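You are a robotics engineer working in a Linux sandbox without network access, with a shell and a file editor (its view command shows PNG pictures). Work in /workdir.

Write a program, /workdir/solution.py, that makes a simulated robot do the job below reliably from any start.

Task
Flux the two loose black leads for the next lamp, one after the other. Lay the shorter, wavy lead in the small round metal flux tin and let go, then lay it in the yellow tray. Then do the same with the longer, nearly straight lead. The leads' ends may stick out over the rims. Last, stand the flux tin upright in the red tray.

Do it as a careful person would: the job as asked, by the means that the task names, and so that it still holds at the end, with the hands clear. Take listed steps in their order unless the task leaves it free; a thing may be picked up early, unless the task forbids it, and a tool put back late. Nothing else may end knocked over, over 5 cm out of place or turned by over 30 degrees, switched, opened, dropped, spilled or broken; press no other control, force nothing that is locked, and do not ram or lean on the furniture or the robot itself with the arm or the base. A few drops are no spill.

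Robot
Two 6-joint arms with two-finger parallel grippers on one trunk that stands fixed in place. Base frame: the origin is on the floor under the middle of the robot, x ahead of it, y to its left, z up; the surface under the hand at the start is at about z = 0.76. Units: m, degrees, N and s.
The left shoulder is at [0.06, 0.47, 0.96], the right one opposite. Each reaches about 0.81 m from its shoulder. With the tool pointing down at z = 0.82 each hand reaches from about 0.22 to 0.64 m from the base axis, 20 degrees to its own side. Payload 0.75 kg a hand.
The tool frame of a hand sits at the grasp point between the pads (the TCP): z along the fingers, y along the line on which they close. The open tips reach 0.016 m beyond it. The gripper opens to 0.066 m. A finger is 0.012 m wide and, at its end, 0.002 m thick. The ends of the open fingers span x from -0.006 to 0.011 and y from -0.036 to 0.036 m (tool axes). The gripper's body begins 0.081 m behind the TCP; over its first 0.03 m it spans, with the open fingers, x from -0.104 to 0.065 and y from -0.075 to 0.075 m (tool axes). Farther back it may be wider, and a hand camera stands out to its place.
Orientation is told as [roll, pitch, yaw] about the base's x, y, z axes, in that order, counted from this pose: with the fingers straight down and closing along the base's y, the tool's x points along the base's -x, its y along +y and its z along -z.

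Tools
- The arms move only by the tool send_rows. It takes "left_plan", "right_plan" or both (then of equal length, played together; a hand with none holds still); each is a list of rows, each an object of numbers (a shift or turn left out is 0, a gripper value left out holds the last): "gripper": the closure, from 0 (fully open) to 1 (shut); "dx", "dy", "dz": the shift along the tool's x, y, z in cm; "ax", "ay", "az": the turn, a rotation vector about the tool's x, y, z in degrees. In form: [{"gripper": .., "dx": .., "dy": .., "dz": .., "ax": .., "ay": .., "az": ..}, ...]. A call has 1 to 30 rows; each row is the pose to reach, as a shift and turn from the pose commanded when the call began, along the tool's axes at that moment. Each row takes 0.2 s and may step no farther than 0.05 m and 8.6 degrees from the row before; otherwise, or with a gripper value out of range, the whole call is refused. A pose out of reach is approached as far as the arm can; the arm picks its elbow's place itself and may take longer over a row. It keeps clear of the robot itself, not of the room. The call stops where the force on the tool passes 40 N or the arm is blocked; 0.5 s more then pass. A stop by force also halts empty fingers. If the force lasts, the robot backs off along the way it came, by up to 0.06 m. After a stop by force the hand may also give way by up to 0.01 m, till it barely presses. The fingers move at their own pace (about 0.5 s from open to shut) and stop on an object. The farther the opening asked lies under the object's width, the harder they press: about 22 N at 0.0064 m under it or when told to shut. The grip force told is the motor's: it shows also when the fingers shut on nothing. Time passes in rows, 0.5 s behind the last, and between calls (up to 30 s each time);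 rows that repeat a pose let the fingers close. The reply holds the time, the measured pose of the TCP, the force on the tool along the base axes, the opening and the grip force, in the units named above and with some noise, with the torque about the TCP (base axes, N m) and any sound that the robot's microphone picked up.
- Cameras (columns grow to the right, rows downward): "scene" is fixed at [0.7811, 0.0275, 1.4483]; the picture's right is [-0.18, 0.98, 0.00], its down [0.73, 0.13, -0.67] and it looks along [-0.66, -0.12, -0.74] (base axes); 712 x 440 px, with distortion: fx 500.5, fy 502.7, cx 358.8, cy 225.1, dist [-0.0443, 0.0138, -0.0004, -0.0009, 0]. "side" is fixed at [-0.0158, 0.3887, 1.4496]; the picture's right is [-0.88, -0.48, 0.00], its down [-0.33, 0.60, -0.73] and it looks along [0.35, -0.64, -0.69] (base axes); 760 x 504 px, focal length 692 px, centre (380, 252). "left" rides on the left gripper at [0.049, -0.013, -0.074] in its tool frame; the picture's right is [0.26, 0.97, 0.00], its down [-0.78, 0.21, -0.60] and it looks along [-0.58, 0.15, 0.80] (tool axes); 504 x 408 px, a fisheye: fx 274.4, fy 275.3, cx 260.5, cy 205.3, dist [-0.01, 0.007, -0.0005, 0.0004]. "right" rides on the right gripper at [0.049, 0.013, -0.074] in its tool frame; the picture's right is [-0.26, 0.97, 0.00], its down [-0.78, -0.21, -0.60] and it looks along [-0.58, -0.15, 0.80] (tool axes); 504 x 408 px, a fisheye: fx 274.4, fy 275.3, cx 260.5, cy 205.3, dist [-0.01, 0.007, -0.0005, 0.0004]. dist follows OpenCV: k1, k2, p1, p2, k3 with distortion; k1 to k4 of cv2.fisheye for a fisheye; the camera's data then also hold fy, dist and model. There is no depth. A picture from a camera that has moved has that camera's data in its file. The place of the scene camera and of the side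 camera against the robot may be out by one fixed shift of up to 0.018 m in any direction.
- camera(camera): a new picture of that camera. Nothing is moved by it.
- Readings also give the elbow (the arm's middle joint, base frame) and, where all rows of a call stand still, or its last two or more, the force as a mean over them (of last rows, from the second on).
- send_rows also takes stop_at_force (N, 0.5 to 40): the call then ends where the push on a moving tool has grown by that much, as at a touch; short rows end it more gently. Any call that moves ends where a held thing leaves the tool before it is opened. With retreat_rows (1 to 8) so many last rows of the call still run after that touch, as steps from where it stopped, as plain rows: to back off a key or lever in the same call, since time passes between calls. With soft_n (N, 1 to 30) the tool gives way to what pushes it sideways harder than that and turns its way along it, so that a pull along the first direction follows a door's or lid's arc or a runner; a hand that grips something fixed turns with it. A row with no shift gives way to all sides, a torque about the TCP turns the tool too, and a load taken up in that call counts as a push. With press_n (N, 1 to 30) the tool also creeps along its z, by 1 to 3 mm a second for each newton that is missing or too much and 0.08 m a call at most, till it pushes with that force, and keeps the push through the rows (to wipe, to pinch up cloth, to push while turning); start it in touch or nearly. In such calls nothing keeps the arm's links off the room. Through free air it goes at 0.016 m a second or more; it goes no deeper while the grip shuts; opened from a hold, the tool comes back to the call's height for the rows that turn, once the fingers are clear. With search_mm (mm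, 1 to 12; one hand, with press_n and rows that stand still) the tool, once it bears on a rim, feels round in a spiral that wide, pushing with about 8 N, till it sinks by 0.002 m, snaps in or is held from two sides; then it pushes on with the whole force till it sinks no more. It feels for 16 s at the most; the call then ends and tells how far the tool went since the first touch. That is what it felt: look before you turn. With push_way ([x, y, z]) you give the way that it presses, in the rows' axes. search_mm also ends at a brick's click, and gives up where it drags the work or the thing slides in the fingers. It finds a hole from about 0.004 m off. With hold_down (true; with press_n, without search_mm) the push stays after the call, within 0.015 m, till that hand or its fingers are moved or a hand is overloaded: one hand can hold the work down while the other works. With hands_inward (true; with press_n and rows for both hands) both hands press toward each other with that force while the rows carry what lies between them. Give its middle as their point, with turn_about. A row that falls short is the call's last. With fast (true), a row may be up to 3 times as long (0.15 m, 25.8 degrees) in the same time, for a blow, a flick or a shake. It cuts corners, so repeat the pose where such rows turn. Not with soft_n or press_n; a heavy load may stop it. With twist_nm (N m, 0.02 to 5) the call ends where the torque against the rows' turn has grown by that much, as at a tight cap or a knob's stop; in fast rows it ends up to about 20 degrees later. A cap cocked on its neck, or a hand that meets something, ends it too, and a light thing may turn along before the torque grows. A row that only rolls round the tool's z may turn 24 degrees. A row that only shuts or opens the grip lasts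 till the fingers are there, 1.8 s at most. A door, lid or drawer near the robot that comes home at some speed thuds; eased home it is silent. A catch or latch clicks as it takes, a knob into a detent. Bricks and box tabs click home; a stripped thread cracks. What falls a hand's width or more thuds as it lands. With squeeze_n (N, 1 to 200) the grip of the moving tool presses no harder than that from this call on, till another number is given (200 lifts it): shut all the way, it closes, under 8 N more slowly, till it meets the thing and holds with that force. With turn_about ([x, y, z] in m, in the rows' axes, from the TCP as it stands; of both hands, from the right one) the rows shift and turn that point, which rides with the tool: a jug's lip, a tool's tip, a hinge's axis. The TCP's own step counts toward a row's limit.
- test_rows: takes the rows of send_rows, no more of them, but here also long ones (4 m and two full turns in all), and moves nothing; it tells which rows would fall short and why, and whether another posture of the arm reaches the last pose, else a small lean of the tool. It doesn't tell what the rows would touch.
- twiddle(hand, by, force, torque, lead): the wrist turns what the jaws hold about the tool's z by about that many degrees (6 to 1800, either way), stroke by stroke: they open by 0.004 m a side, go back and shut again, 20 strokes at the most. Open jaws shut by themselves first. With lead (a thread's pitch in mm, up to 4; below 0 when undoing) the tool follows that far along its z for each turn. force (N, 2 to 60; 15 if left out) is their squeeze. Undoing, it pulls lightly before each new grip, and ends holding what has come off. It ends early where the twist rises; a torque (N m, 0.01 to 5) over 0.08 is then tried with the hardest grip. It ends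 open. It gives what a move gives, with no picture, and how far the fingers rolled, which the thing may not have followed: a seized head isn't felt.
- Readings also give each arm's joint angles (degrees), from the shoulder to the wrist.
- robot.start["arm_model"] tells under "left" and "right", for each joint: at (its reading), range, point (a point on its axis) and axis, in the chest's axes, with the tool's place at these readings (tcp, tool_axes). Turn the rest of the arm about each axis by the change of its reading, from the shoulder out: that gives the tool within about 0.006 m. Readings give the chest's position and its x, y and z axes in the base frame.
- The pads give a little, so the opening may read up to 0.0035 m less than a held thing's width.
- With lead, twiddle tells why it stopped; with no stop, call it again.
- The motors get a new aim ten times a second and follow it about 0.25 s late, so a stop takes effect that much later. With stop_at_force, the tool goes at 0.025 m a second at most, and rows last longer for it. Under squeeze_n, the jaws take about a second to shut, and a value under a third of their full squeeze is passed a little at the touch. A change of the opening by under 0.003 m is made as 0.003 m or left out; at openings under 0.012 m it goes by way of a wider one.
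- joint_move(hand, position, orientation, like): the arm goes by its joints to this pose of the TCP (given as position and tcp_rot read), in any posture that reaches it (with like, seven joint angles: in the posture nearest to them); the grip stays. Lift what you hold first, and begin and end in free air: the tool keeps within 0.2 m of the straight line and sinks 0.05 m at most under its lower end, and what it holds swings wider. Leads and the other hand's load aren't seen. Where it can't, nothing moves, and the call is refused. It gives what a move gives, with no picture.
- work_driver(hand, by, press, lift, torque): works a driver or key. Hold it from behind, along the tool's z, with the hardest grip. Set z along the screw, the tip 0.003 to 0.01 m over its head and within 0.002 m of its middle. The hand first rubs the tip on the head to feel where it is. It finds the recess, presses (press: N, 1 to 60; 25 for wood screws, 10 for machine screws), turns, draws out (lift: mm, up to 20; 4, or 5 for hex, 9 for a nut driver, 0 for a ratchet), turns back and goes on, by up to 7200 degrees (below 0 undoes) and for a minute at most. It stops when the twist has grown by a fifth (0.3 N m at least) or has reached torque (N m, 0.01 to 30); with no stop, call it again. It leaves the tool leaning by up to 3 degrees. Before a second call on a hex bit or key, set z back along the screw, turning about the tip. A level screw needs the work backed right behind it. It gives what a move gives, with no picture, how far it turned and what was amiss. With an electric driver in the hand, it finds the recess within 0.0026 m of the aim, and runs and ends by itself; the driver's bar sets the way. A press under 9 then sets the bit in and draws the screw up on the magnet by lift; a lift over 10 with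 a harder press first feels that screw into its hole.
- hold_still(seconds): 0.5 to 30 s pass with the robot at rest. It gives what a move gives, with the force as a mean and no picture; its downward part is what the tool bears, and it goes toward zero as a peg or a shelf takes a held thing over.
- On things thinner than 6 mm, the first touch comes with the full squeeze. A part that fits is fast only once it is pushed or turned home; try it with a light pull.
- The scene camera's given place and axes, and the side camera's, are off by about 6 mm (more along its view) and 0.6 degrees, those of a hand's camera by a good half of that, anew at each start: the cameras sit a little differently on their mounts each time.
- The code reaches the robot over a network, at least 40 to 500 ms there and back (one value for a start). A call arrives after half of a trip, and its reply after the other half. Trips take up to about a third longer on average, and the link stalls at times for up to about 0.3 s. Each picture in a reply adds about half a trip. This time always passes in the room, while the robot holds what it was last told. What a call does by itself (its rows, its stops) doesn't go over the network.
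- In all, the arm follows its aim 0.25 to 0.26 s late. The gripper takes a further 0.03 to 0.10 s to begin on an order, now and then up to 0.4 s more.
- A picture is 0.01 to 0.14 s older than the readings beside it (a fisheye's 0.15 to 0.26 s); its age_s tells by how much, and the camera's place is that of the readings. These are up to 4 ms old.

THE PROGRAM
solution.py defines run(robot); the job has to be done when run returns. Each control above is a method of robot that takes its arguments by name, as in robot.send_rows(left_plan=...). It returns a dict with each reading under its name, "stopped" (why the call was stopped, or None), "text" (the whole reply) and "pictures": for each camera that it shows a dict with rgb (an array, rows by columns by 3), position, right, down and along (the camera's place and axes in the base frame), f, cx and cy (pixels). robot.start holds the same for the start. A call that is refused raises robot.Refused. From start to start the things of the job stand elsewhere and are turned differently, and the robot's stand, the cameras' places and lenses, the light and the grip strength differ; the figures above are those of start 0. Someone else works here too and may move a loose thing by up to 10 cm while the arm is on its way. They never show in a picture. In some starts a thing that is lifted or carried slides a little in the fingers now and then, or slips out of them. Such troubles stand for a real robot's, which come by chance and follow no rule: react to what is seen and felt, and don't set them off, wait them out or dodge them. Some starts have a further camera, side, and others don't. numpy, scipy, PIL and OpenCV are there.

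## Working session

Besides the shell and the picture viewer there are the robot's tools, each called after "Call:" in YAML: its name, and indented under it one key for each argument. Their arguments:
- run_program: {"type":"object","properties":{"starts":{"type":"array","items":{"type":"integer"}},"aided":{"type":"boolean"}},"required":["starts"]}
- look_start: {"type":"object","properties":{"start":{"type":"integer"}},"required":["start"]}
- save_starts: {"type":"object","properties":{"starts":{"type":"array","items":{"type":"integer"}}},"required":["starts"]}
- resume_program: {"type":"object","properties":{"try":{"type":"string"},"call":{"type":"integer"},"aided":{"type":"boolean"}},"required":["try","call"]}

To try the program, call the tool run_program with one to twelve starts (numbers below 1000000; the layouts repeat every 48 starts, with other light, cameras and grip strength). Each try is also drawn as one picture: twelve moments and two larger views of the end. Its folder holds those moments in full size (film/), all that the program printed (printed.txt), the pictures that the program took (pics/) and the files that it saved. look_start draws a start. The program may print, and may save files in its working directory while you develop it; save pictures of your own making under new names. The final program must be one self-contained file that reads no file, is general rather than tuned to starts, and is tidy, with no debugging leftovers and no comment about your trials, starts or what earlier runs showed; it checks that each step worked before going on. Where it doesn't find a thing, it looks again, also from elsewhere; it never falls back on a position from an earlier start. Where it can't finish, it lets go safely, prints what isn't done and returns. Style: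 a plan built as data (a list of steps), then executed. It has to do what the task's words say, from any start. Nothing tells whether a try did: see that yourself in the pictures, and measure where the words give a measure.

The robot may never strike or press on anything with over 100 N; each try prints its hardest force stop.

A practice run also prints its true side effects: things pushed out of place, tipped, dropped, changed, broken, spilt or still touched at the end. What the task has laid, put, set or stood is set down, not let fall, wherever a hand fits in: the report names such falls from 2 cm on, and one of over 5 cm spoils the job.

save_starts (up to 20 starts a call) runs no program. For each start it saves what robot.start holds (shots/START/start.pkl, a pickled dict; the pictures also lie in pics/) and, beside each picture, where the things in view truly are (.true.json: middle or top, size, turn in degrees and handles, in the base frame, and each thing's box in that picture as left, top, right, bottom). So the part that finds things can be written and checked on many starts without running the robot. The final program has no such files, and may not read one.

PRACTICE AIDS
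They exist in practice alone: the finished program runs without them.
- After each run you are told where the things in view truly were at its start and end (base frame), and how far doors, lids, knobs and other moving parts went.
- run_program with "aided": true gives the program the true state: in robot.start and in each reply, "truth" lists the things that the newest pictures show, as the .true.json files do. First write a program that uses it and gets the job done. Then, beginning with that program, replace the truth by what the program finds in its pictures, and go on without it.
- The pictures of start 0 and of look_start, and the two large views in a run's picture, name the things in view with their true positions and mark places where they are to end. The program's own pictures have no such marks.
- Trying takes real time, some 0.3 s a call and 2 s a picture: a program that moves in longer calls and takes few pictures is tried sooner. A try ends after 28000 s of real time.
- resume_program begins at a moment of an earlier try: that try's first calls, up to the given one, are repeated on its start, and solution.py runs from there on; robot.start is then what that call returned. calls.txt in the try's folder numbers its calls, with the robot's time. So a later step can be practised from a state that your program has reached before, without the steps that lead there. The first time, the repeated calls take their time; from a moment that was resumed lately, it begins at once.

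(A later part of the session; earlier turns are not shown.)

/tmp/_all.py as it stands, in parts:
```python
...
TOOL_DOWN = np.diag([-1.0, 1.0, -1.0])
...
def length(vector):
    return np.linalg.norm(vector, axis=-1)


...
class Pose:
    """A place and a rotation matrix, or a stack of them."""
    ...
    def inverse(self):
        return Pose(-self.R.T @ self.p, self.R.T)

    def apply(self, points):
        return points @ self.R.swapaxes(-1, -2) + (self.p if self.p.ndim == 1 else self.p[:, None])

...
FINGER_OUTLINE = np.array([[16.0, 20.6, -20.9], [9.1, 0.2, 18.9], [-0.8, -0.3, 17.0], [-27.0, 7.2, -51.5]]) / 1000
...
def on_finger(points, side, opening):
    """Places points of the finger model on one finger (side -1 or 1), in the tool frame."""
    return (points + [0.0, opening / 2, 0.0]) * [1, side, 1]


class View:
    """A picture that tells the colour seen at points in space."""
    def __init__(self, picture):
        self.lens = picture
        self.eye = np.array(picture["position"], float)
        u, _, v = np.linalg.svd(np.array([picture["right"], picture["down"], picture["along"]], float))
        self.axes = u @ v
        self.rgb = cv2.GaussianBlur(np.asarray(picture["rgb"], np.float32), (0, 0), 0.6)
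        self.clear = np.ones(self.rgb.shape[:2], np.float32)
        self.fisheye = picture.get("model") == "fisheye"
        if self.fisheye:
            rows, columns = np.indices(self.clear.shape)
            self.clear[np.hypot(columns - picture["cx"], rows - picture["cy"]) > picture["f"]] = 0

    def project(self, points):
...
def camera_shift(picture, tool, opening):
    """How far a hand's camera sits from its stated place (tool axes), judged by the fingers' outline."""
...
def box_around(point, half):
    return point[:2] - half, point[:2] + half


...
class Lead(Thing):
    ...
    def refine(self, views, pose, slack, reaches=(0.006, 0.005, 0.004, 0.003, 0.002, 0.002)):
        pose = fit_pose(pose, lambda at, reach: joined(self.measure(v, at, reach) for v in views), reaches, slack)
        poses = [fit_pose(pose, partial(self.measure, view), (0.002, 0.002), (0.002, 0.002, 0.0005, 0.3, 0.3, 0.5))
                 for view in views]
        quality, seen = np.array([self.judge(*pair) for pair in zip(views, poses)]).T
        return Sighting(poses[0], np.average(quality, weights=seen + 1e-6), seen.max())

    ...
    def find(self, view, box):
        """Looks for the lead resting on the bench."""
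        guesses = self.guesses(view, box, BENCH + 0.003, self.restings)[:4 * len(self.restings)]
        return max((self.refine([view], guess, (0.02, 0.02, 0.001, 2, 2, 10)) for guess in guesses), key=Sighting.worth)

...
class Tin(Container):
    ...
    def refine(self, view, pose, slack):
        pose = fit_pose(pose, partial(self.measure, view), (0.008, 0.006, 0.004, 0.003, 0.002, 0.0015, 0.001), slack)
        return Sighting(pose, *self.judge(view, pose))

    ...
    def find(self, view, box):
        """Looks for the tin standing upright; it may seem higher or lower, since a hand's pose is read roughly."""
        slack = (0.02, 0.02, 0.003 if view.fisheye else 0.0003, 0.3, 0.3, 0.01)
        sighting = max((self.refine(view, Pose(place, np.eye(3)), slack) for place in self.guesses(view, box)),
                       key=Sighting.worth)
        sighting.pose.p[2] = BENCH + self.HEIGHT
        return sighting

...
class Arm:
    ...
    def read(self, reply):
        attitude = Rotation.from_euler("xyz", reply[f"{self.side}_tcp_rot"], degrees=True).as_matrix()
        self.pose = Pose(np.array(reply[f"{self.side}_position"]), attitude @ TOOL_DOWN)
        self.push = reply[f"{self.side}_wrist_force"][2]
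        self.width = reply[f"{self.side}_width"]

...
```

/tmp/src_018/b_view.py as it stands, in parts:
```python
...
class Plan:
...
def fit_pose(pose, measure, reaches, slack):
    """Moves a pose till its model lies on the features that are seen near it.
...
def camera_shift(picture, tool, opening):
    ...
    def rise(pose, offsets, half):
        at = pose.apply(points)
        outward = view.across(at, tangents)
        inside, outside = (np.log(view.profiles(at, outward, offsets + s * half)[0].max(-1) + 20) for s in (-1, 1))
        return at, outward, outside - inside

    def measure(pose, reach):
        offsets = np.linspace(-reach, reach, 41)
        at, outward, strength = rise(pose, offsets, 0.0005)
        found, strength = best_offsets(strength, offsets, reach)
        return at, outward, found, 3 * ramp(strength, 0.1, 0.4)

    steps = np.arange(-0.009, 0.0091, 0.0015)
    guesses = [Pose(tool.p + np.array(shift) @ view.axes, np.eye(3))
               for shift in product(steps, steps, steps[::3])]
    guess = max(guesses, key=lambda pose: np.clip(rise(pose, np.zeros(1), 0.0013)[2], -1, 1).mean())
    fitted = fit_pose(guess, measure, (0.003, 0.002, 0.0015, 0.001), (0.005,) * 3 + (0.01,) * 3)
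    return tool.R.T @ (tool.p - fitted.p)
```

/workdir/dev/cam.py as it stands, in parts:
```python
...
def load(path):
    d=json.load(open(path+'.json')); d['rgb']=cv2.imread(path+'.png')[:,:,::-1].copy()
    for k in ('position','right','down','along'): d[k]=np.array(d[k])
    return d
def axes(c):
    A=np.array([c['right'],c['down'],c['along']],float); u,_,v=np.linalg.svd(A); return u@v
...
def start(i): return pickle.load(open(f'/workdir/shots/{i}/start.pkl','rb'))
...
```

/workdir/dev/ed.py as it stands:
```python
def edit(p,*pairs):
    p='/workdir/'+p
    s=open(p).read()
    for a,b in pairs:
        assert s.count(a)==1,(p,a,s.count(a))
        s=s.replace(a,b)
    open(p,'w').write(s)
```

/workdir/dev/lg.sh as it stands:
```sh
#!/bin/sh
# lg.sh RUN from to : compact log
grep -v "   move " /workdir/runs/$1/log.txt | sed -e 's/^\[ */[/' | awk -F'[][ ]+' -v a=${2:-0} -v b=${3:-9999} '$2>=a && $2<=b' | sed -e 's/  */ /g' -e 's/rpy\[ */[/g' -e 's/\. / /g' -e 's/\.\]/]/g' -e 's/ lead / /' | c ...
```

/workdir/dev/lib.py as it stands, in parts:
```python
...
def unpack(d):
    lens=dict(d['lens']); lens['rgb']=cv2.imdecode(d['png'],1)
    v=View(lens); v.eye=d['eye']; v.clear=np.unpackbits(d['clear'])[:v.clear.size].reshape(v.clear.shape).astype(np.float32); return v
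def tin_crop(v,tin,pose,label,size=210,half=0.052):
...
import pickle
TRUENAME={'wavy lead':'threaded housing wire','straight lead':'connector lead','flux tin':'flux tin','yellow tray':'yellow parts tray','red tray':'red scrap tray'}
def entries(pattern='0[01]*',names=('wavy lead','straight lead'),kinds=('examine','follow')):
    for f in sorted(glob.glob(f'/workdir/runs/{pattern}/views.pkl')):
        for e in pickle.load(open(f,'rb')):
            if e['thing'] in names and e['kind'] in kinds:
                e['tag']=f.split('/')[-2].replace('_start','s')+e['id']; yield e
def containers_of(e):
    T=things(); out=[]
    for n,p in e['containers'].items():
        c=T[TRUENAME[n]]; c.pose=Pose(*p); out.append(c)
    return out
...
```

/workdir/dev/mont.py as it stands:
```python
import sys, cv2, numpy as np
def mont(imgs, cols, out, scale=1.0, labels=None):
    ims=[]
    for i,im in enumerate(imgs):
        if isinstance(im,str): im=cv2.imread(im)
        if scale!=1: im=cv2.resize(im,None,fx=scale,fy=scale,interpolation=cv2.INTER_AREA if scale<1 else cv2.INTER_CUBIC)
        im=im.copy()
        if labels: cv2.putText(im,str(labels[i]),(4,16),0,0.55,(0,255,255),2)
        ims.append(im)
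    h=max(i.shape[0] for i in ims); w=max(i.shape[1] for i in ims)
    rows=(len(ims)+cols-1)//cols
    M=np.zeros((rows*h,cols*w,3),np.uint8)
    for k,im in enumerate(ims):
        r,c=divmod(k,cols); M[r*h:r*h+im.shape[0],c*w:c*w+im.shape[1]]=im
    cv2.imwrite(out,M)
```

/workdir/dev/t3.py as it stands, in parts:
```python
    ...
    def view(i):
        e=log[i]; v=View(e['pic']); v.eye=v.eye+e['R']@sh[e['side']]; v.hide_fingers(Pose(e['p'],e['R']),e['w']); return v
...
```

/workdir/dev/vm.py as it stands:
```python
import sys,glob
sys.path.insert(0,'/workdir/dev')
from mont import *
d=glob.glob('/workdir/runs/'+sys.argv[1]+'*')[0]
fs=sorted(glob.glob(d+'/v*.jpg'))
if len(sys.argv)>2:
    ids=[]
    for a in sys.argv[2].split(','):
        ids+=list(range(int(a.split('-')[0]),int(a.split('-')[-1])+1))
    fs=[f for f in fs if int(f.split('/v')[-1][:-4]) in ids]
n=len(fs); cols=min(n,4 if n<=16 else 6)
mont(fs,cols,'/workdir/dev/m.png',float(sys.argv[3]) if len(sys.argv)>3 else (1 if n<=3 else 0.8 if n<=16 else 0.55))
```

```bash
cd /workdir/dev && python audit.py 021 | cut -c1-420; sh lg.sh 021_start49 45 135 170 | grep -E "v[0-9]+ (examine|follow) wavy|take|sink|grip 0.0 |FAILED|rise|lay"; sh lg.sh 021_start49 165 225 170 | grep -E "v[0-9]+ (examine|follow) str|take|sink|grip 0.0 |FAILED|rise|lay"; sh lg.sh 021_start73 150 230 170 | grep -E "flux tin|take|grip 0.0 |FAILED|rise|lay"
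```

```text
021_start49 w>f: Tr L ok d1 z27(0..54)|w>y: Tr !wavy isn't in fingers! Tr !wavy isn't in fingers! Tr v20q0.64 L ok d5 z19(3..35)|s>f: Tr L ok d4 z18(7..29)|s>y: Tr !straight isn't in fing! Tr v33q0.74 L ok d25 z21(3..38)|f>r: Tr L ok d6 z15(4..27)|w>y: ok d6 z19(3..35)|s>y: ok d25 z21(3..38)
021_start51 w>f: Tr L ok d4 z26(0..51)|w>y: Tr L ok d6 z9(3..15)|s>f: Tr L ok d7 z18(7..29)|s>y: Tr v17q0.56 L ok d25 z23(4..42)|f>r: Tr L ok d4 z15(4..27)|w>y: ok d6 z9(3..15)|s>y: ok d25 z23(4..42)
021_start70 w>f: Tl L ok d3 z24(0..48)|w>y: Tl L [v12 y moved 8] ok d3 z20(3..36)|s>f: Tr L ok d7 z15(2..29)|s>y: Tl v19q0.68 L ok d29 z22(4..39)|f>r: Tr L ok d4 z15(4..27)|w>y: ok d4 z20(3..36)|s>y: ok d29 z22(4..39)
021_start73 w>f: Tr L ok d1 z27(0..53)|w>y: Tr L [v11 y moved 11] ok d9 z9(3..15)|s>f: Tr L ok d10 z18(7..29)|s>y: Tr L ok d19 z23(4..42)|f>r: Tr !right arm was stopped:! !flux tin isn't in fing! Tr v27q0.32 !flux tin isn't where i! Tr L ok d1 z15(4..27)|w>y: ok d9 z9(3..15)|s>y: ok d19 z23(4..42)
021_start78 w>f: Tl L ok d4 z26(0..52)|w>y: Tl L ok d10 z12(3..22)|s>f: Tr L ok d5 z18(7..29)|s>y: Tl v19q0.73 L ok d22 z25(3..46)|f>r: Tr L ok d4 z15(4..27)|w>y: ok d10 z12(3..22)|s>y: ok d22 z25(3..46)
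021_start79 w>f: Tr L ok d2 z26(0..52)|w>y: Tr L [v11 y moved 11] ok d7 z9(3..15)|s>f: Tr L ok d7 z15(1..29)|s>y: Tr L ok d26 z20(4..36)|f>r: Tr L ok d1 z15(4..27)|w>y: ok d7 z9(3..15)|s>y: ok d26 z20(4..36)
021_start80 w>f: Tr L ok d4 z27(0..53)|w>y: Tr L ok d16 z18(3..33)|s>f: Tr L ok d9 z15(2..29)|s>y: Tr L ok d24 z24(4..45)|f>r: Tr L ok d2 z15(4..27)|w>y: ok d15 z18(3..33)|s>y: ok d24 z24(4..45)
021_start81 w>f: Tl L ok d2 z27(0..55)|w>y: Tl L ok d10 z21(3..38)|s>f: Tr L ok d4 z18(8..29)|s>y: Tl L ok d21 z19(4..34)|f>r: Tr L ok d5 z15(4..27)|w>y: ok d9 z21(3..38)|s>y: ok d21 z19(4..34)
[45 92.0] rise 9.0
[47 94.2] rise 9.0
[47 94.2] v08 examine wavy q0.97 s1.00 (253,-104,786.9) [39 20 -89] d[-4 -6 -2] 1.3s TRUE [ 258 -103 787] yaw -82.0 tilt 0 z [0.76, 0.814]
[49 98.5] rise 9.0
[51 100.8] rise 9.0
[51 100.8] v09 examine wavy q0.97 s1.00 (255,-103,787.1) [39 19 -89] d[2 1 0] 1.5s TRUE [ 258 -103 787] yaw -82.0 tilt 0 z [0.76, 0.814]
[51 100.8] take right cost 18.7 (249,-112,791.7) [0 0 -74] open 0.014 grounded False anchor [ 8 -12 -4]
[54 115.5] rise 9.0
[54 115.5] v10 follow wavy q0.85 s0.84 (249,-94,787.0) [39 19 -90] d[-6 9 -0] 0.1s TRUE [ 258 -103 787] yaw -82.0 tilt 0 z [0.76, 0.814]
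[62 125.1] sink 10 touch=False tipz=784.4 810.7/5 809.4/6 808.2/5 806.2/6 803.0/6 801.4/6
[63 126.7] grip 0.0 -> 0.0 push 3.4 z 799.7
[63 126.7] FAILED the wavy isn't in the fingers
[67 131.9] rise 9.0
[74 150.6] rise 9.0
[76 152.8] rise 9.0
[76 152.8] v14 examine wavy q0.97 s1.00 (253,-104,786.9) [38 19 -90] d[ 5 -8 -8] 1.2s TRUE [ 258 -103 787] yaw -82.0 tilt 0 z [0.76, 0.814]
[76 152.8] take right cost 23.8 (248,-112,788.6) [0 0 -74] open 0.014 grounded False anchor [ 9 -13 -6]
[79 167.8] rise 9.0
[79 167.8] v15 follow wavy q0.85 s0.81 (249,-96,786.8) [38 20 -90] d[-5 8 -0] 0.1s TRUE [ 258 -103 787] yaw -82.0 tilt 0 z [0.76, 0.814]
[88 178.2] sink 10 touch=False tipz=781.0 807.4/4 805.7/5 804.2/4 802.4/4 800.5/4 798.5/4 798.0/4
[89 179.8] grip 0.0 -> 0.0 push 3.5 z 797.3
[89 179.8] FAILED the wavy isn't in the fingers
[93 184.8] rise 9.0
[100 202.8] rise 9.0
[102 205.0] rise 9.0
[102 205.0] v19 examine wavy q0.85 s1.00 (243,-106,787.2) [113 25 -76] d[ -7 -14 -8] 1.2s TRUE [ 243 -108 787] yaw -81.0 tilt 0 z [0.76, 0.813]
[102 205.0] take right cost 24.5 (241,-70,799.7) [0 10 -67] open 0.022 grounded False anchor [-37 -21 4]
[105 219.3] rise 9.0
[105 219.3] v20 follow wavy q0.64 s1.00 (236,-100,787.1) [113 25 -76] d[-8 6 -0] 0.1s TRUE [ 243 -108 787] yaw -81.0 tilt 0 z [0.76, 0.813]
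[112 227.7] sink 6 touch=False tipz=791.9 815.2/5 813.7/6 812.6/5 811.0/5 808.0/6
[113 229.3] grip 0.0 -> 0.0027 push 4.2 z 807.5
[117 239.7] lay cost 15.2 (335,-14,783.5) [-1 -6 79] open 0.014 thing (354,20,780.9) [115 9 70] width 0.0027
[127 252.9] sink 10 touch=True tipz=769.3 794.3/9 793.8/8 792.0/9 791.0/10 789.7/9 787.7/8 786.7/11 786.6/13 786.6/9
[133 259.9] v22 examine wavy q0.78 s1.00 (356,22,781.5) [117 12 70] d[ 1 0 -3] 1.2s TRUE [359 22 779] yaw 65.0 tilt 0 z [0.763, 0.795]
[168 317.2] rise 9.0
[170 319.6] rise 9.0
[170 319.6] v26 examine straight q0.97 s1.00 (252,-101,782.8) [65 -1 -92] d[ 3 1 -9] 1.4s TRUE [ 254 -103 778] yaw 108.0 tilt 0 z [0.767, 0.789]
[172 323.9] rise 9.0
[174 326.2] rise 9.0
[174 326.2] v27 examine straight q0.96 s1.00 (253,-101,782.0) [93 -1 -92] d[ 1 -0 -1] 1.4s TRUE [ 254 -103 778] yaw 108.0 tilt 0 z [0.767, 0.789]
[174 326.2] take right cost 35.1 (256,-98,796.4) [0 0 88] open 0.022 grounded False anchor [ 1 -3 -3]
[176 335.4] rise 9.0
[176 335.4] v28 follow straight q0.86 s0.94 (252,-107,782.0) [93 -1 -92] d[-2 -6 -0] 0.1s TRUE [ 254 -103 778] yaw 108.0 tilt 0 z [0.767, 0.789]
[183 343.7] sink 9 touch=False tipz=788.8 814.3/5 811.6/4 809.5/6 808.4/4 805.8/4
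[184 345.3] grip 0.0 -> 0.0 push 3.8 z 805.6
[184 345.3] FAILED the straight isn't in the fingers
[188 350.6] rise 9.0
[194 363.8] rise 9.0
[196 366.0] rise 9.0
[196 366.0] v32 examine straight q0.95 s1.00 (255,-97,781.7) [111 1 88] d[ 2 11 -9] 1.4s TRUE [ 254 -103 778] yaw 108.0 tilt 0 z [0.767, 0.789]
[196 366.0] take right cost 23.5 (255,-101,793.9) [0 -10 88] open 0.022 grounded False anchor [-5 -5 2]
[198 375.4] rise 9.0
[198 375.4] v33 follow straight q0.74 s0.88 (254,-105,781.7) [111 1 88] d[-1 -9 -0] 0.1s TRUE [ 254 -103 778] yaw 108.0 tilt 0 z [0.767, 0.789]
[205 383.8] sink 6 touch=False tipz=785.5 809.4/6 807.3/7 805.9/6 805.1/7 802.9/6
[206 385.4] grip 0.0 -> 0.003 push 4.1 z 802.5
[209 390.4] lay cost 22.0 (345,-2,799.9) [0 -0 70] open 0.022 thing (345,0,787.2) [111 11 70] width 0.003
[216 400.4] sink 11 touch=False tipz=784.6 811.7/5 809.1/5 807.6/5 806.2/7 801.8/4 801.6/4
[222 407.2] v35 examine straight q0.94 s1.00 (347,4,784.2) [88 -5 -110] d[ 1 5 -5] 1.3s TRUE [346 4 781] yaw 88.0 tilt 0 z [0.763, 0.798]
[224 412.4] rise 9.0
[224 412.4] take right cost 20.5 (284,-120,788.9) [8 -0 60] open 0.022 grounded False anchor [ 25 -14 -11]
[150 251.2] STEP the flux tin into the red tray
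[152 257.7] rise 5.2
[152 257.7] v20 examine flux tin q0.90 s1.00 (291,-168,783.0) [0 0 0] d[-0 -0 0] 0.1s TRUE [ 292 -178 771] yaw -92.0 tilt 0 z [0.76, 0.783]
[152 257.7] take right cost 20.1 (275,-195,788.9) [-8 -0 158] open 0.022 grounded False anchor [-11 -26 -11]
[154 261.0] rise 4.3
[154 261.0] v21 follow flux tin q0.89 s0.90 (293,-175,783.0) [0 0 0] d[ 2 -7 0] 0.1s TRUE [ 292 -178 771] yaw -92.0 tilt 0 z [0.76, 0.783]
[162 271.0] grip 0.0 -> 0.0021 push 6.8 z 793.6
[163 273.1] FAILED the right arm was stopped: stopped in row 5 (right hand): the held thing left the tool; the commanded pose is now the measured one
[163 273.1] FAILED the flux tin isn't in the fingers
[167 277.5] rise 6.3
[167 277.5] v22 examine flux tin q0.91 s1.00 (276,-190,783.0) [0 0 -0] d[-0 0 0] 0.1s TRUE [ 278 -207 771] yaw -100.0 tilt 0 z [0.76, 0.783]
[169 280.4] rise 3.8
[169 280.4] v23 examine flux tin q0.94 s1.00 (276,-195,783.0) [0 0 -0] d[ 0 -0 0] 0.1s TRUE [ 278 -207 771] yaw -100.0 tilt 0 z [0.76, 0.783]
[175 293.4] rise 4.3
[175 293.4] v26 examine flux tin q0.92 s1.00 (277,-195,783.0) [0 -0 0] d[-0 0 0] 0.1s TRUE [ 278 -207 771] yaw -100.0 tilt 0 z [0.76, 0.783]
[175 293.4] take right cost 20.1 (265,-224,788.9) [-8 -0 165] open 0.022 grounded False anchor [ -7 -28 -11]
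[177 296.8] v27 follow flux tin q0.32 s0.94 (283,-199,783.0) [-0 -0 0] d[ 6 -4 0] 0.1s TRUE [ 319 -255 771] yaw -100.0 tilt 0 z [0.76, 0.783]
[177 296.8] FAILED the flux tin isn't where it was
[181 301.9] v28 examine flux tin q1.00 s0.85 (312,-245,783.0) [0 -0 -0] d[ 0 -0 0] 0.1s TRUE [ 319 -255 771] yaw -100.0 tilt 0 z [0.76, 0.783]
[183 304.7] rise 4.3
[183 304.7] v29 examine flux tin q1.00 s1.00 (319,-246,783.0) [0 0 0] d[-0 0 0] 0.1s TRUE [ 319 -255 771] yaw -100.0 tilt 0 z [0.76, 0.783]
[189 318.0] rise 4.4
[189 318.0] v32 examine flux tin q0.98 s1.00 (319,-245,783.0) [0 0 0] d[-0 0 0] 0.1s TRUE [ 319 -255 771] yaw -100.0 tilt 0 z [0.76, 0.783]
[189 318.0] take right cost 20.0 (297,-268,788.9) [-8 -0 143] open 0.022 grounded False anchor [-17 -23 -11]
[191 321.4] rise 4.3
[191 321.4] v33 follow flux tin q0.99 s0.94 (320,-254,783.0) [0 0 -0] d[ 1 -9 0] 0.1s TRUE [ 319 -255 771] yaw -100.0 tilt 0 z [0.76, 0.783]
[200 332.4] grip 0.0 -> 0.0036 push 6.5 z 792.2
[203 337.2] lay cost 19.7 (427,-157,791.9) [-8 0 148] open 0.022 thing (447,-133,786.0) [0 0 5] width 0.0029
[216 353.6] rise 9.0
[216 353.6] v35 examine flux tin q0.98 s1.00 (450,-124,783.0) [0 0 0] d[-0 0 0] 0.1s TRUE [ 447 -134 775] yaw -95.0 tilt 0 z [0.764, 0.787]
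```

```bash
cd /workdir/dev && cat > t34.py <<'E'
import glob,re,numpy as np
for d in sorted(glob.glob('/workdir/runs/01[89]*')+glob.glob('/workdir/runs/02*')):
    L=open(d+'/log.txt').read().split('\n'); out=[]; step=''
    for i,l in enumerate(L):
        m=re.search(r'STEP the (\w+).* into the (\w+)',l)
        if m: step=m[1][0]+m[2][0]
        if ' take ' in l:
            side=l.split(' take ')[1][0]; gr='grounded True' in l; rise=0; tip=None; w=None; touch=False
            for k in L[i+1:i+16]:
                if 'rise' in k and tip is None: rise=float(k.split()[-1])
                m=re.search(r'touch=(\w+) tipz=(\S+)',k)
                if m: tip=float(m[2]); touch=m[1]=='True'
                m=re.search(r'grip 0.0 -> (\S+)',k)
                if m: w=float(m[1]); break
                if 'FAILED' in k: break
            if w is None: continue
            out.append(f"{side}:{'G%+.0f'%(tip-759) if gr and touch else step+'r%+.0f'%rise+('T' if touch else '')}{'' if w>0.0012 else ' MISS%.1f'%(w*1000)}")
    print(d[-11:],' '.join(out))
E
python t34.py
```

```text
018_start48 l:G+0 l:wyr-0 r:G+0 l:syr-0 r:frr-3
018_start50 l:G+3 l:wyr+3 r:G+1 l:syr+3 r:frr+1
018_start52 r:G+2 l:wyr+4 r:G+1 l:syr+4 r:frr+1
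018_start53 l:G+5 l:wyr+5 r:G+1 l:syr+6 r:frr+2
018_start54 r:G+1 r:wyr-4 r:G-1 r:syr-6 MISS1.1 r:syr-3T r:frr-9
018_start55 l:G+0 l:wyr+0 r:G-0 l:syr+0 r:frr-2
018_start63 l:G-2 l:wyr-4 r:G+0 l:syr-1 r:frr+4
018_start76 l:G+4 l:wyr+4 r:G+1 l:syr+0 r:frr+4
019_start56 l:G+2 l:wyr+1 r:G+1 l:syr+1 r:frr+2
019_start57 l:G+0 l:wyr+0 r:wyr-1 r:G+0 r:G+0 l:syr-1 r:frr+1
019_start58 r:G-2 l:wyr+2 r:G-1 r:G-1 l:syr-1 r:frr-5
019_start59 r:G+2 r:wyr-0 r:G+2 r:syr+1 r:frr+0
019_start60 l:G+3 l:wyr+5 MISS0.0 l:wyr+1 r:G+1 l:syr+1 r:frr+1
019_start61 l:G+0 l:wyr+2 r:G-0 l:syr+1 r:frr-5
019_start62 l:G+2 l:wyr+1 r:G+0 l:syr+4 r:frr+0
019_start64 l:G+3 l:wyr+0 r:G-0 l:syr+3 r:frr-3
020_start65 l:G-1 l:wyr-0 r:G+0 l:syr-0 r:frr+0
020_start66 r:G-1 l:wyr-0 r:G-0 l:syr+0T r:frr-3
020_start67 r:G-0 l:wyr+7 r:G-0 l:syr+4 r:frr-3
020_start68 l:G-1 l:wyr-3 r:G+0 l:syr-1 r:frr-1
020_start69 r:G+4 r:wyr+4 r:G+0 r:syr+4 r:frr+3
020_start70 l:G+4 l:wyr+8 r:G+0 l:syr+5 r:frr-1 r:frr+9 MISS0.0
020_start71 r:G+0 r:wyr-1 r:G+1 r:syr-0 r:frr+0
020_start72 l:G+1 l:wyr+0 r:G+0 l:syr+0 r:frr-2
020_start73 r:G+5 r:wyr-1 r:G+0 r:syr+4 r:frr+3
020_start74 l:G+0 l:wyr+1 r:G+0 l:syr+2 r:frr-2
020_start75 l:G-1 l:wyr-2 r:G-0 l:syr-2 r:frr+4
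020_start77 l:G+5 l:wyr+1 r:G+0 l:syr+2 r:frr+1
021_start49 r:G+2 r:wyr+9 MISS0.0 r:wyr+9 MISS0.0 r:wyr+9 r:G+1 r:syr+9 MISS0.0 r:syr+9 r:frr+9
021_start51 r:G-1 r:wyr+0 r:G+1 r:syr-1 r:frr-2
021_start70 l:G+4 l:wyr+6 r:G+1 l:syr+3 r:frr-1
021_start73 r:G+5 r:wyr+4 r:G+0 r:syr+0 r:frr+4 r:frr+4
021_start78 l:G+1 l:wyr-3 r:G-1 l:syr+4 r:frr-2
021_start79 r:G+1 r:wyr+0 r:G+0 r:syr+2 r:frr+0
021_start80 r:G+4 r:wyr+4 r:G+0 r:syr-1 r:frr-1
021_start81 l:G+1 l:wyr+1 r:G-2 l:syr+2 r:frr-5
```

```bash
cd /workdir/dev && cat > t35.py <<'E'
from lib import *
ims=[]
for e in entries(sys.argv[1],names=('flux tin','wavy lead','straight lead')):
    v=unpack(e['views'][0]); tin=[c for c in containers_of(e) if isinstance(c,Tin)][0]
    s=tin.find(v,box_around(tin.pose.p,0.04))
    if s.quality<0.75 or s.seen<0.6 or length((e['after'][0]-s.pose.p)[:2])>0.05: continue
    for _ in range(2): s=tin.refine(v,s.pose,(0.02,0.02,0.02,0.3,0.3,0.01))
    stated=np.array(v.lens['position']); R=v.axes
    print(e['tag'],e['thing'],e['kind'],'q%.2f'%s.quality,'z %.1f'%(s.pose.p[2]*1000-783),'eye-stated (cam axes)',(R@(v.eye-stated)*1000).round(1),'base',((v.eye-stated)*1000).round(1),'dist %.0f'%(1000*length(s.pose.p-v.eye)))
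    if len(ims)<6: ims.append(tin_crop(v,tin,s.pose,e['tag'][-3:],300))
cv2.imwrite('m.png',np.vstack([np.hstack(ims[:3]),np.hstack(ims[3:6])]))
E
python t35.py 021_start49; python vm.py 021_start49 1,10 1.2; cp m.png m2.png; python t35.py 021_start49 >/dev/null; python - <<'E'
import cv2,numpy as np
a=cv2.imread('/workdir/dev/m.png'); b=cv2.imread('/workdir/dev/m2.png'); w=max(a.shape[1],b.shape[1])
pad=lambda x: np.pad(x,((0,0),(0,w-x.shape[1]),(0,0)))
cv2.imwrite('/workdir/dev/m.png',np.vstack([pad(a[:300]),pad(b)]))
E
```

```text
021s49v01 flux tin examine q1.00 z 2.3 eye-stated (cam axes) [-2.8 -3.2  7.4] base [ 2.6 -2.3 -7.8] dist 156
021s49v06 flux tin follow q0.94 z 11.5 eye-stated (cam axes) [-2.9  2.2  0.2] base [-3.  -2.   0.7] dist 122
021s49v07 flux tin follow q0.98 z 12.1 eye-stated (cam axes) [-2.9  2.2  0.2] base [-3.  -2.   0.7] dist 117
021s49v08 wavy lead examine q0.98 z 3.9 eye-stated (cam axes) [-2.9 -3.2  7.4] base [ 3.4  0.4 -7.8] dist 166
021s49v09 wavy lead examine q0.96 z 4.0 eye-stated (cam axes) [-3.  -3.2  7.4] base [ 3.3  1.1 -7.9] dist 166
021s49v10 wavy lead follow q0.98 z 1.1 eye-stated (cam axes) [-3.  -3.2  7.4] base [-2.9 -1.9 -7.9] dist 118
021s49v11 flux tin examine q0.96 z 2.1 eye-stated (cam axes) [-2.9 -3.2  7.4] base [-2.9 -1.9 -7.8] dist 161
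021s49v14 wavy lead examine q0.98 z 4.0 eye-stated (cam axes) [-2.9 -3.2  7.4] base [ 3.3  1.1 -7.8] dist 170
021s49v15 wavy lead follow q0.98 z 0.8 eye-stated (cam axes) [-2.9 -3.2  7.4] base [-2.9 -1.9 -7.8] dist 114
021s49v16 flux tin examine q0.96 z 2.3 eye-stated (cam axes) [-2.9 -3.2  7.4] base [-2.9 -1.9 -7.8] dist 164
021s49v19 wavy lead examine q0.97 z 4.5 eye-stated (cam axes) [-2.9 -3.2  7.4] base [ 3.3  1.  -7.8] dist 170
021s49v20 wavy lead follow q0.96 z 2.2 eye-stated (cam axes) [-2.5 -1.9  8.2] base [-2.6 -2.4 -8. ] dist 141
021s49v25 flux tin follow q0.97 z 9.5 eye-stated (cam axes) [-2.9  2.2  0.2] base [3.3 1.5 0.9] dist 140
021s49v26 straight lead examine q0.96 z 4.7 eye-stated (cam axes) [-2.9 -3.2  7.4] base [ 3.3  1.1 -7.8] dist 171
021s49v27 straight lead examine q0.94 z 3.5 eye-stated (cam axes) [-3.  -3.2  7.4] base [ 3.4  0.9 -7.9] dist 160
021s49v28 straight lead follow q0.99 z 1.5 eye-stated (cam axes) [-3.  -3.2  7.4] base [ 3.4  1.  -7.9] dist 125
021s49v29 flux tin examine q0.98 z 3.3 eye-stated (cam axes) [-3.  -3.2  7.4] base [ 3.3  1.  -7.8] dist 164
021s49v32 straight lead examine q0.95 z 4.5 eye-stated (cam axes) [-2.9 -3.2  7.4] base [ 3.4  0.9 -7.8] dist 171
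021s49v33 straight lead follow q0.98 z 0.8 eye-stated (cam axes) [-3.3 -4.3  6.5] base [ 3.3  0.7 -7.7] dist 119
021s49v36 flux tin examine q0.99 z 3.9 eye-stated (cam axes) [-2.9 -3.2  7.4] base [ 3.5  0.2 -7.8] dist 163
021s49v37 flux tin follow q0.99 z 2.1 eye-stated (cam axes) [-4.2 -2.9  7.5] base [ 3.5 -0.8 -8.3] dist 122
021s49v39 flux tin examine q1.00 z 5.9 eye-stated (cam axes) [-3.  -3.2  7.4] base [ 1.  -3.3 -7.9] dist 168
```

View /workdir/dev/m.png

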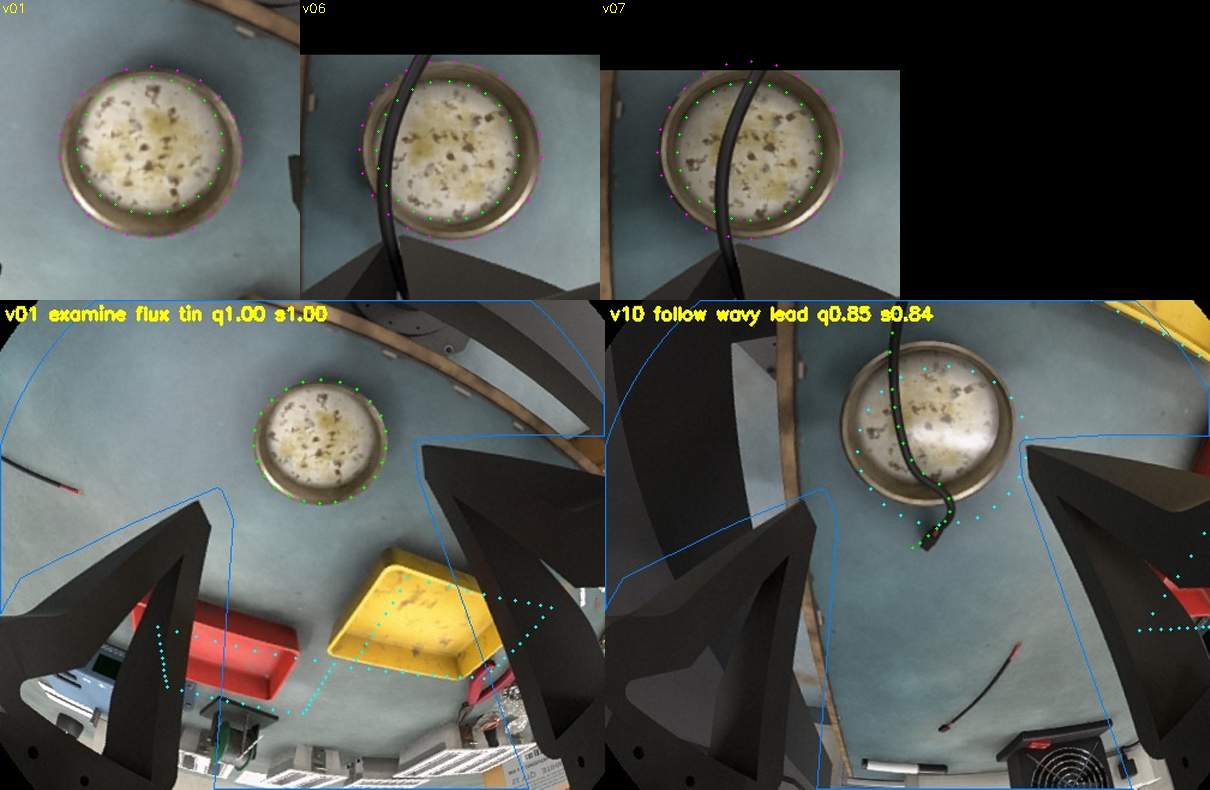

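```bash
cd /workdir/dev && ls ../runs/021_start49/pics | head -5; cat > t36.py <<'E'
from lib import *
import json,os
S=pickle.load(open('/workdir/shots/0/start.pkl','rb'))
def tool_of(reply,side):
    return Pose(np.array(reply[side+'_position']),Rotation.from_euler('xyz',reply[side+'_tcp_rot'],degrees=True).as_matrix()@TOOL_DOWN)
MOUNT={}
for side in ('left','right'):
    v=View(S['pictures'][side]); MOUNT[side]=tool_of(S,side).inverse()@Pose(v.eye,v.axes.T)
def tool_from(lens,side):
    v=View(lens); return Pose(v.eye,v.axes.T)@MOUNT[side].inverse()
def run_views(d):
    sides={}
    for f in glob.glob(d+'/pics/*.json'):
        if f.endswith(('left.json','right.json')): sides[tuple(np.round(json.load(open(f))['position'],4))]=f.split('_')[-1][:-5]
    for e in pickle.load(open(d+'/views.pkl','rb')):
        for k,p in enumerate(e['views']):
            v=unpack(p); side=sides.get(tuple(np.round(v.lens['position'],4)))
            if side: yield e,k,v,side,tool_from(v.lens,side)
if __name__=='__main__':
  for d in sorted(sum((glob.glob('/workdir/runs/'+p) for p in sys.argv[1:]),[])):
    est={'left':[],'right':[]}; used={}
    for e,k,v,side,tool in run_views(d):
        if e['kind']=='follow' and 'lead' not in e['thing'] and (e['thing']!='flux tin' or side not in used): used[side]=v.axes@(v.eye-v.lens['position'])
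        if e['kind']=='examine' and k==0 and len(est[side])<7: est[side].append(MOUNT[side].R.T@camera_shift(v.lens,tool,0.0659))
    for side in est:
        if est[side] and side in used:
            A=np.array(est[side])*1000; m=np.median(A,0)
            print(d[-11:],side[0],'used',(used[side]*1000).round(1),'median',m.round(1),'diff %.1f'%length(m-used[side]*1000),'spread',length(A-m).round(0),flush=True)
E
OMP_NUM_THREADS=1 python t36.py '021*' '019*' > /tmp/a.txt & OMP_NUM_THREADS=1 python t36.py '020*' '018*' > /tmp/b.txt; wait; cat /tmp/a.txt /tmp/b.txt | awk '{for(i=1;i<=NF;i++) if($i=="diff") print $(i+1), $0}' | sort -n -r | cut -d' ' -f2- | head -24; cat /tmp/a.txt /tmp/b.txt | wc -l
```

```text
000_left.json
000_left.png
000_right.json
000_right.png
000_scene.json
021_start49 r used [-2.9  2.2  0.2] median [ 0.3 -0.9  9.8] diff 10.6 spread [0. 0. 0. 2. 0. 1. 0.]
021_start73 r used [0.4 1.2 4.1] median [1.1 0.3 5.2] diff 1.6 spread [0. 0. 0. 0. 4. 0. 0.]
020_start73 r used [0.4 1.2 4.1] median [1.1 0.3 5.1] diff 1.6 spread [0. 0. 0. 0. 0. 0. 0.]
020_start77 l used [ 0.4 -3.3  5.2] median [ 1.1 -2.6  6. ] diff 1.3 spread [0. 0. 0. 0. 0. 0. 0.]
020_start66 r used [-2.2  2.2  5.5] median [-1.7  1.7  4.6] diff 1.2 spread [0. 0. 0. 0. 0. 0. 0.]
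021_start78 l used [-1.3 -0.7 -3.4] median [-0.5 -0.1 -2.9] diff 1.1 spread [0. 7. 7. 0. 7. 1. 1.]
020_start65 l used [-0.2  0.2  7.4] median [0.7 0.7 7.9] diff 1.1 spread [9. 0. 0. 0. 0. 0. 0.]
021_start81 r used [ 0.  -1.4  7.1] median [ 0.5 -2.1  6.6] diff 1.0 spread [0. 0. 0. 0. 0. 0. 0.]
021_start70 l used [1.8 1.5 1.6] median [2.  2.4 1.5] diff 1.0 spread [1. 0. 0. 0. 0. 1. 1.]
020_start70 l used [1.8 1.4 1.6] median [2.  2.3 2.1] diff 1.0 spread [0. 0. 0. 0. 0. 0. 0.]
020_start66 l used [ 4.4 -4.   7.2] median [ 4.5 -3.3  7.9] diff 1.0 spread [0. 0. 0. 0. 0. 0. 0.]
020_start65 r used [0.9 1.5 4. ] median [1.4 0.8 3.7] diff 1.0 spread [0. 0. 0. 0. 0. 0. 0.]
019_start56 l used [ 2.6 -1.7 -1.3] median [ 2.1 -1.2 -0.7] diff 1.0 spread [0. 0. 0. 0. 0. 0. 0.]
021_start80 r used [ 0.6 -4.9  7.2] median [ 0.4 -5.6  6.6] diff 0.9 spread [0. 0. 0. 1. 0. 0. 0.]
021_start79 r used [-0.1 -1.   1.6] median [ 0.4 -1.1  0.9] diff 0.9 spread [0. 0. 0. 0. 0. 0. 1.]
020_start77 r used [-1.2 -1.7 10.6] median [-0.5 -2.2 10.5] diff 0.9 spread [0. 0. 0. 0. 0. 0. 0.]
020_start74 r used [-0.5 -5.5 -0.8] median [-0.1 -6.  -1.4] diff 0.9 spread [0. 0. 0. 0. 7. 1. 1.]
020_start74 l used [ 1.6 -4.3 -2. ] median [ 1.7 -3.4 -1.9] diff 0.9 spread [0. 0. 0. 0. 0. 0. 1.]
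019_start60 l used [ 1.2 -2.8  8.1] median [ 1.2 -1.9  8. ] diff 0.9 spread [0. 0. 1. 0. 0. 0. 0.]
018_start55 l used [ 3.7 -0.6  1.2] median [4.2 0.  1.6] diff 0.9 spread [0. 8. 8. 0. 8. 0. 0.]
018_start53 r used [ 2.2  1.  -3.6] median [ 2.8  0.6 -4.2] diff 0.9 spread [0. 0. 0. 0. 0. 0. 0.]
018_start53 l used [-1.3 -1.6 11.3] median [-1.5 -0.8 11.2] diff 0.9 spread [4. 1. 1. 0. 0. 0. 0.]
018_start50 l used [-4.3 -3.  -3.2] median [-3.6 -2.8 -2.6] diff 0.9 spread [0. 0. 0. 0. 0. 1. 1.]
021_start81 l used [1.9 0.  2.4] median [2.2 0.3 3. ] diff 0.8 spread [7. 0. 0. 0. 0. 0. 0.]
62
```

Call:
save_starts:
  starts: [49]

```text
shots/49: start.pkl, pics/000_scene.true.json, pics/000_right.true.json, pics/000_left.true.json, pics/000_side.true.json
```

```bash
cd /workdir/dev && cat > t37.py <<'E'
# collect open-finger views with the per-run median shift as reference
from t36 import *
out=[]
for d in sorted(sum((glob.glob('/workdir/runs/'+p) for p in sys.argv[2:]),[])):
    items={'left':[],'right':[]}
    for e,k,v,side,tool in run_views(d):
        if e['kind']=='examine' and k==0 and len(items[side])<7: items[side].append((e['id'],v.lens,tool))
    for side in items:
        if len(items[side])<3: continue
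        lens=json.load(open(f'{d}/pics/000_{side}.json')); lens['rgb']=cv2.imread(f'{d}/pics/000_{side}.png')[:,:,::-1].copy()
        its=[('start',lens,tool_from(lens,side))]+items[side]
        A=np.array([camera_shift(l,t,0.0659) for _,l,t in its]); m=np.median(A,0)
        for (i,l,t),a in zip(its,A):
            if i=='start' or length(a-m)>0.002 or np.random.rand()<0.15: out.append((d[-11:]+side[0]+i,l,(t.p,t.R),m,a))
pickle.dump(out,open(sys.argv[1],'wb')); print(len(out),sum(length(o[3]-o[4])>0.002 for o in out))
E
OMP_NUM_THREADS=1 python t37.py /tmp/f1.pkl '021*' '019*' '017*' & OMP_NUM_THREADS=1 python t37.py /tmp/f2.pkl '020*' '018*'; wait
```

```text
73 8
97 15
```

```bash
cd /workdir/dev && python - <<'E'
from ed import edit
edit('src/b_view.py',
('''    steps = np.arange(-0.009, 0.0091, 0.0015)
    guesses = [Pose(tool.p + np.array(shift) @ view.axes, np.eye(3))
               for shift in product(steps, steps, steps[::3])]
    guess = max(guesses, key=lambda pose: np.clip(rise(pose, np.zeros(1), 0.0013)[2], -1, 1).mean())
    fitted = fit_pose(guess, measure, (0.003, 0.002, 0.0015, 0.001), (0.005,) * 3 + (0.01,) * 3)
    return tool.R.T @ (tool.p - fitted.p)
''','''    def likeliest(poses, half):
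        return max(poses, key=lambda pose: np.clip(rise(pose, np.zeros(1), half)[2], -0.6, 0.6).mean())

    steps, fits = np.arange(-0.009, 0.0091, 0.0015), []
    for depth in np.arange(-0.015, 0.0091, 0.003):
        guess = likeliest((Pose(tool.p + (x, y, depth) @ view.axes, np.eye(3)) for x in steps for y in steps), 0.0013)
        fits.append(fit_pose(guess, measure, (0.003, 0.002, 0.0015, 0.001), (0.005,) * 3 + (0.01,) * 3))
    return tool.R.T @ (tool.p - likeliest(fits, 0.0006).p)
'''))
E
cat > t38.py <<'E'
from t36 import *
import time
bad=0; errs=[]
for tag,l,t,m,a in pickle.load(open(sys.argv[1],'rb')):
    t0=time.time(); b=camera_shift(l,Pose(*t),0.0659); errs.append(length(b-m))
    if length(b-m)>0.002 or length(a-m)>0.002: print(tag,'old %.1f new %.1f'%(1000*length(a-m),1000*length(b-m)),'%.1fs'%(time.time()-t0))
print(np.percentile(errs,[50,90,100])*1000)
E
OMP_NUM_THREADS=1 python t38.py /tmp/f1.pkl > /tmp/a.txt & OMP_NUM_THREADS=1 python t38.py /tmp/f2.pkl > /tmp/b.txt; wait; cat /tmp/a.txt /tmp/b.txt
```

```text
017_start12lv05 old 7.7 new 7.9 0.3s
017_start15rstart old 12.1 new 12.1 0.3s
017_start17lv05 old 7.7 new 7.8 0.3s
017_start21rv04 old 8.4 new 0.1 0.3s
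017_start28lv05 old 4.9 new 4.8 0.3s
017_start31rv04 old 8.0 new 0.3 0.3s
019_start62lv08 old 6.1 new 6.1 0.3s
019_start62lv09 old 6.1 new 6.1 0.3s
019_start62lv18 old 6.1 new 6.0 0.3s
021_start49rstart old 10.5 new 10.5 0.3s
021_start49rv04 old 2.0 new 8.0 0.3s
021_start73rv07 old 3.7 new 3.6 0.3s
021_start78lv08 old 7.1 new 7.0 0.3s
021_start78lv09 old 7.1 new 7.0 0.3s
021_start78lv18 old 7.0 new 6.9 0.3s
021_start81lv05 old 7.0 new 1.3 0.3s
[ 0.1566  6.0542 12.1284]
018_start48lv09 old 13.1 new 13.1 0.3s
018_start48lv18 old 12.5 new 12.3 0.3s
018_start53lv05 old 3.7 new 0.3 0.3s
018_start55lv08 old 8.0 new 0.3 0.3s
018_start55lv09 old 8.0 new 7.9 0.3s
018_start55lv19 old 8.0 new 7.9 0.3s
018_start76lv05 old 0.2 new 6.0 0.3s
020_start65lv05 old 8.8 new 9.2 0.3s
020_start74rv14 old 6.8 new 6.8 0.3s
[ 0.2042  1.0839 13.096 ]
```

```bash
cd /workdir/dev && cat > t39.py <<'E'
from t36 import *
D={o[0]:o for f in ('/tmp/f1.pkl','/tmp/f2.pkl') for o in pickle.load(open(f,'rb'))}
ims=[]
for tag in sys.argv[1].split(','):
    _,l,t,m,a=D[tag]; tool=Pose(*t); b=camera_shift(l,tool,0.0659)
    im=np.ascontiguousarray(np.asarray(l['rgb'])[:,:,::-1]); im=(255*(im/255.)**0.6).astype(np.uint8)
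    for sh,col in ((m,(0,255,0)),(b,(0,0,255))):
        v=View(l); v.eye=v.eye+tool.R@sh
        for s in (-1,1):
            P=np.vstack([np.linspace(p,q,9) for p,q in zip(FINGER_OUTLINE,FINGER_OUTLINE[1:])])
            for p in v.project(tool.apply(on_finger(P,s,0.0659))): cv2.circle(im,(int(round(p[0])),int(round(p[1]))),1,col,-1)
    im=im[90:].copy(); cv2.putText(im,tag,(4,16),0,0.5,(0,255,255),2); ims.append(im)
cv2.imwrite('m.png',np.vstack([np.hstack(ims[i:i+3]) for i in range(0,len(ims),3)]))
E
python t39.py 021_start49rstart,017_start15rstart,021_start78lv08,018_start48lv09,019_start62lv08,020_start65lv05
```

```text
(no output)
```

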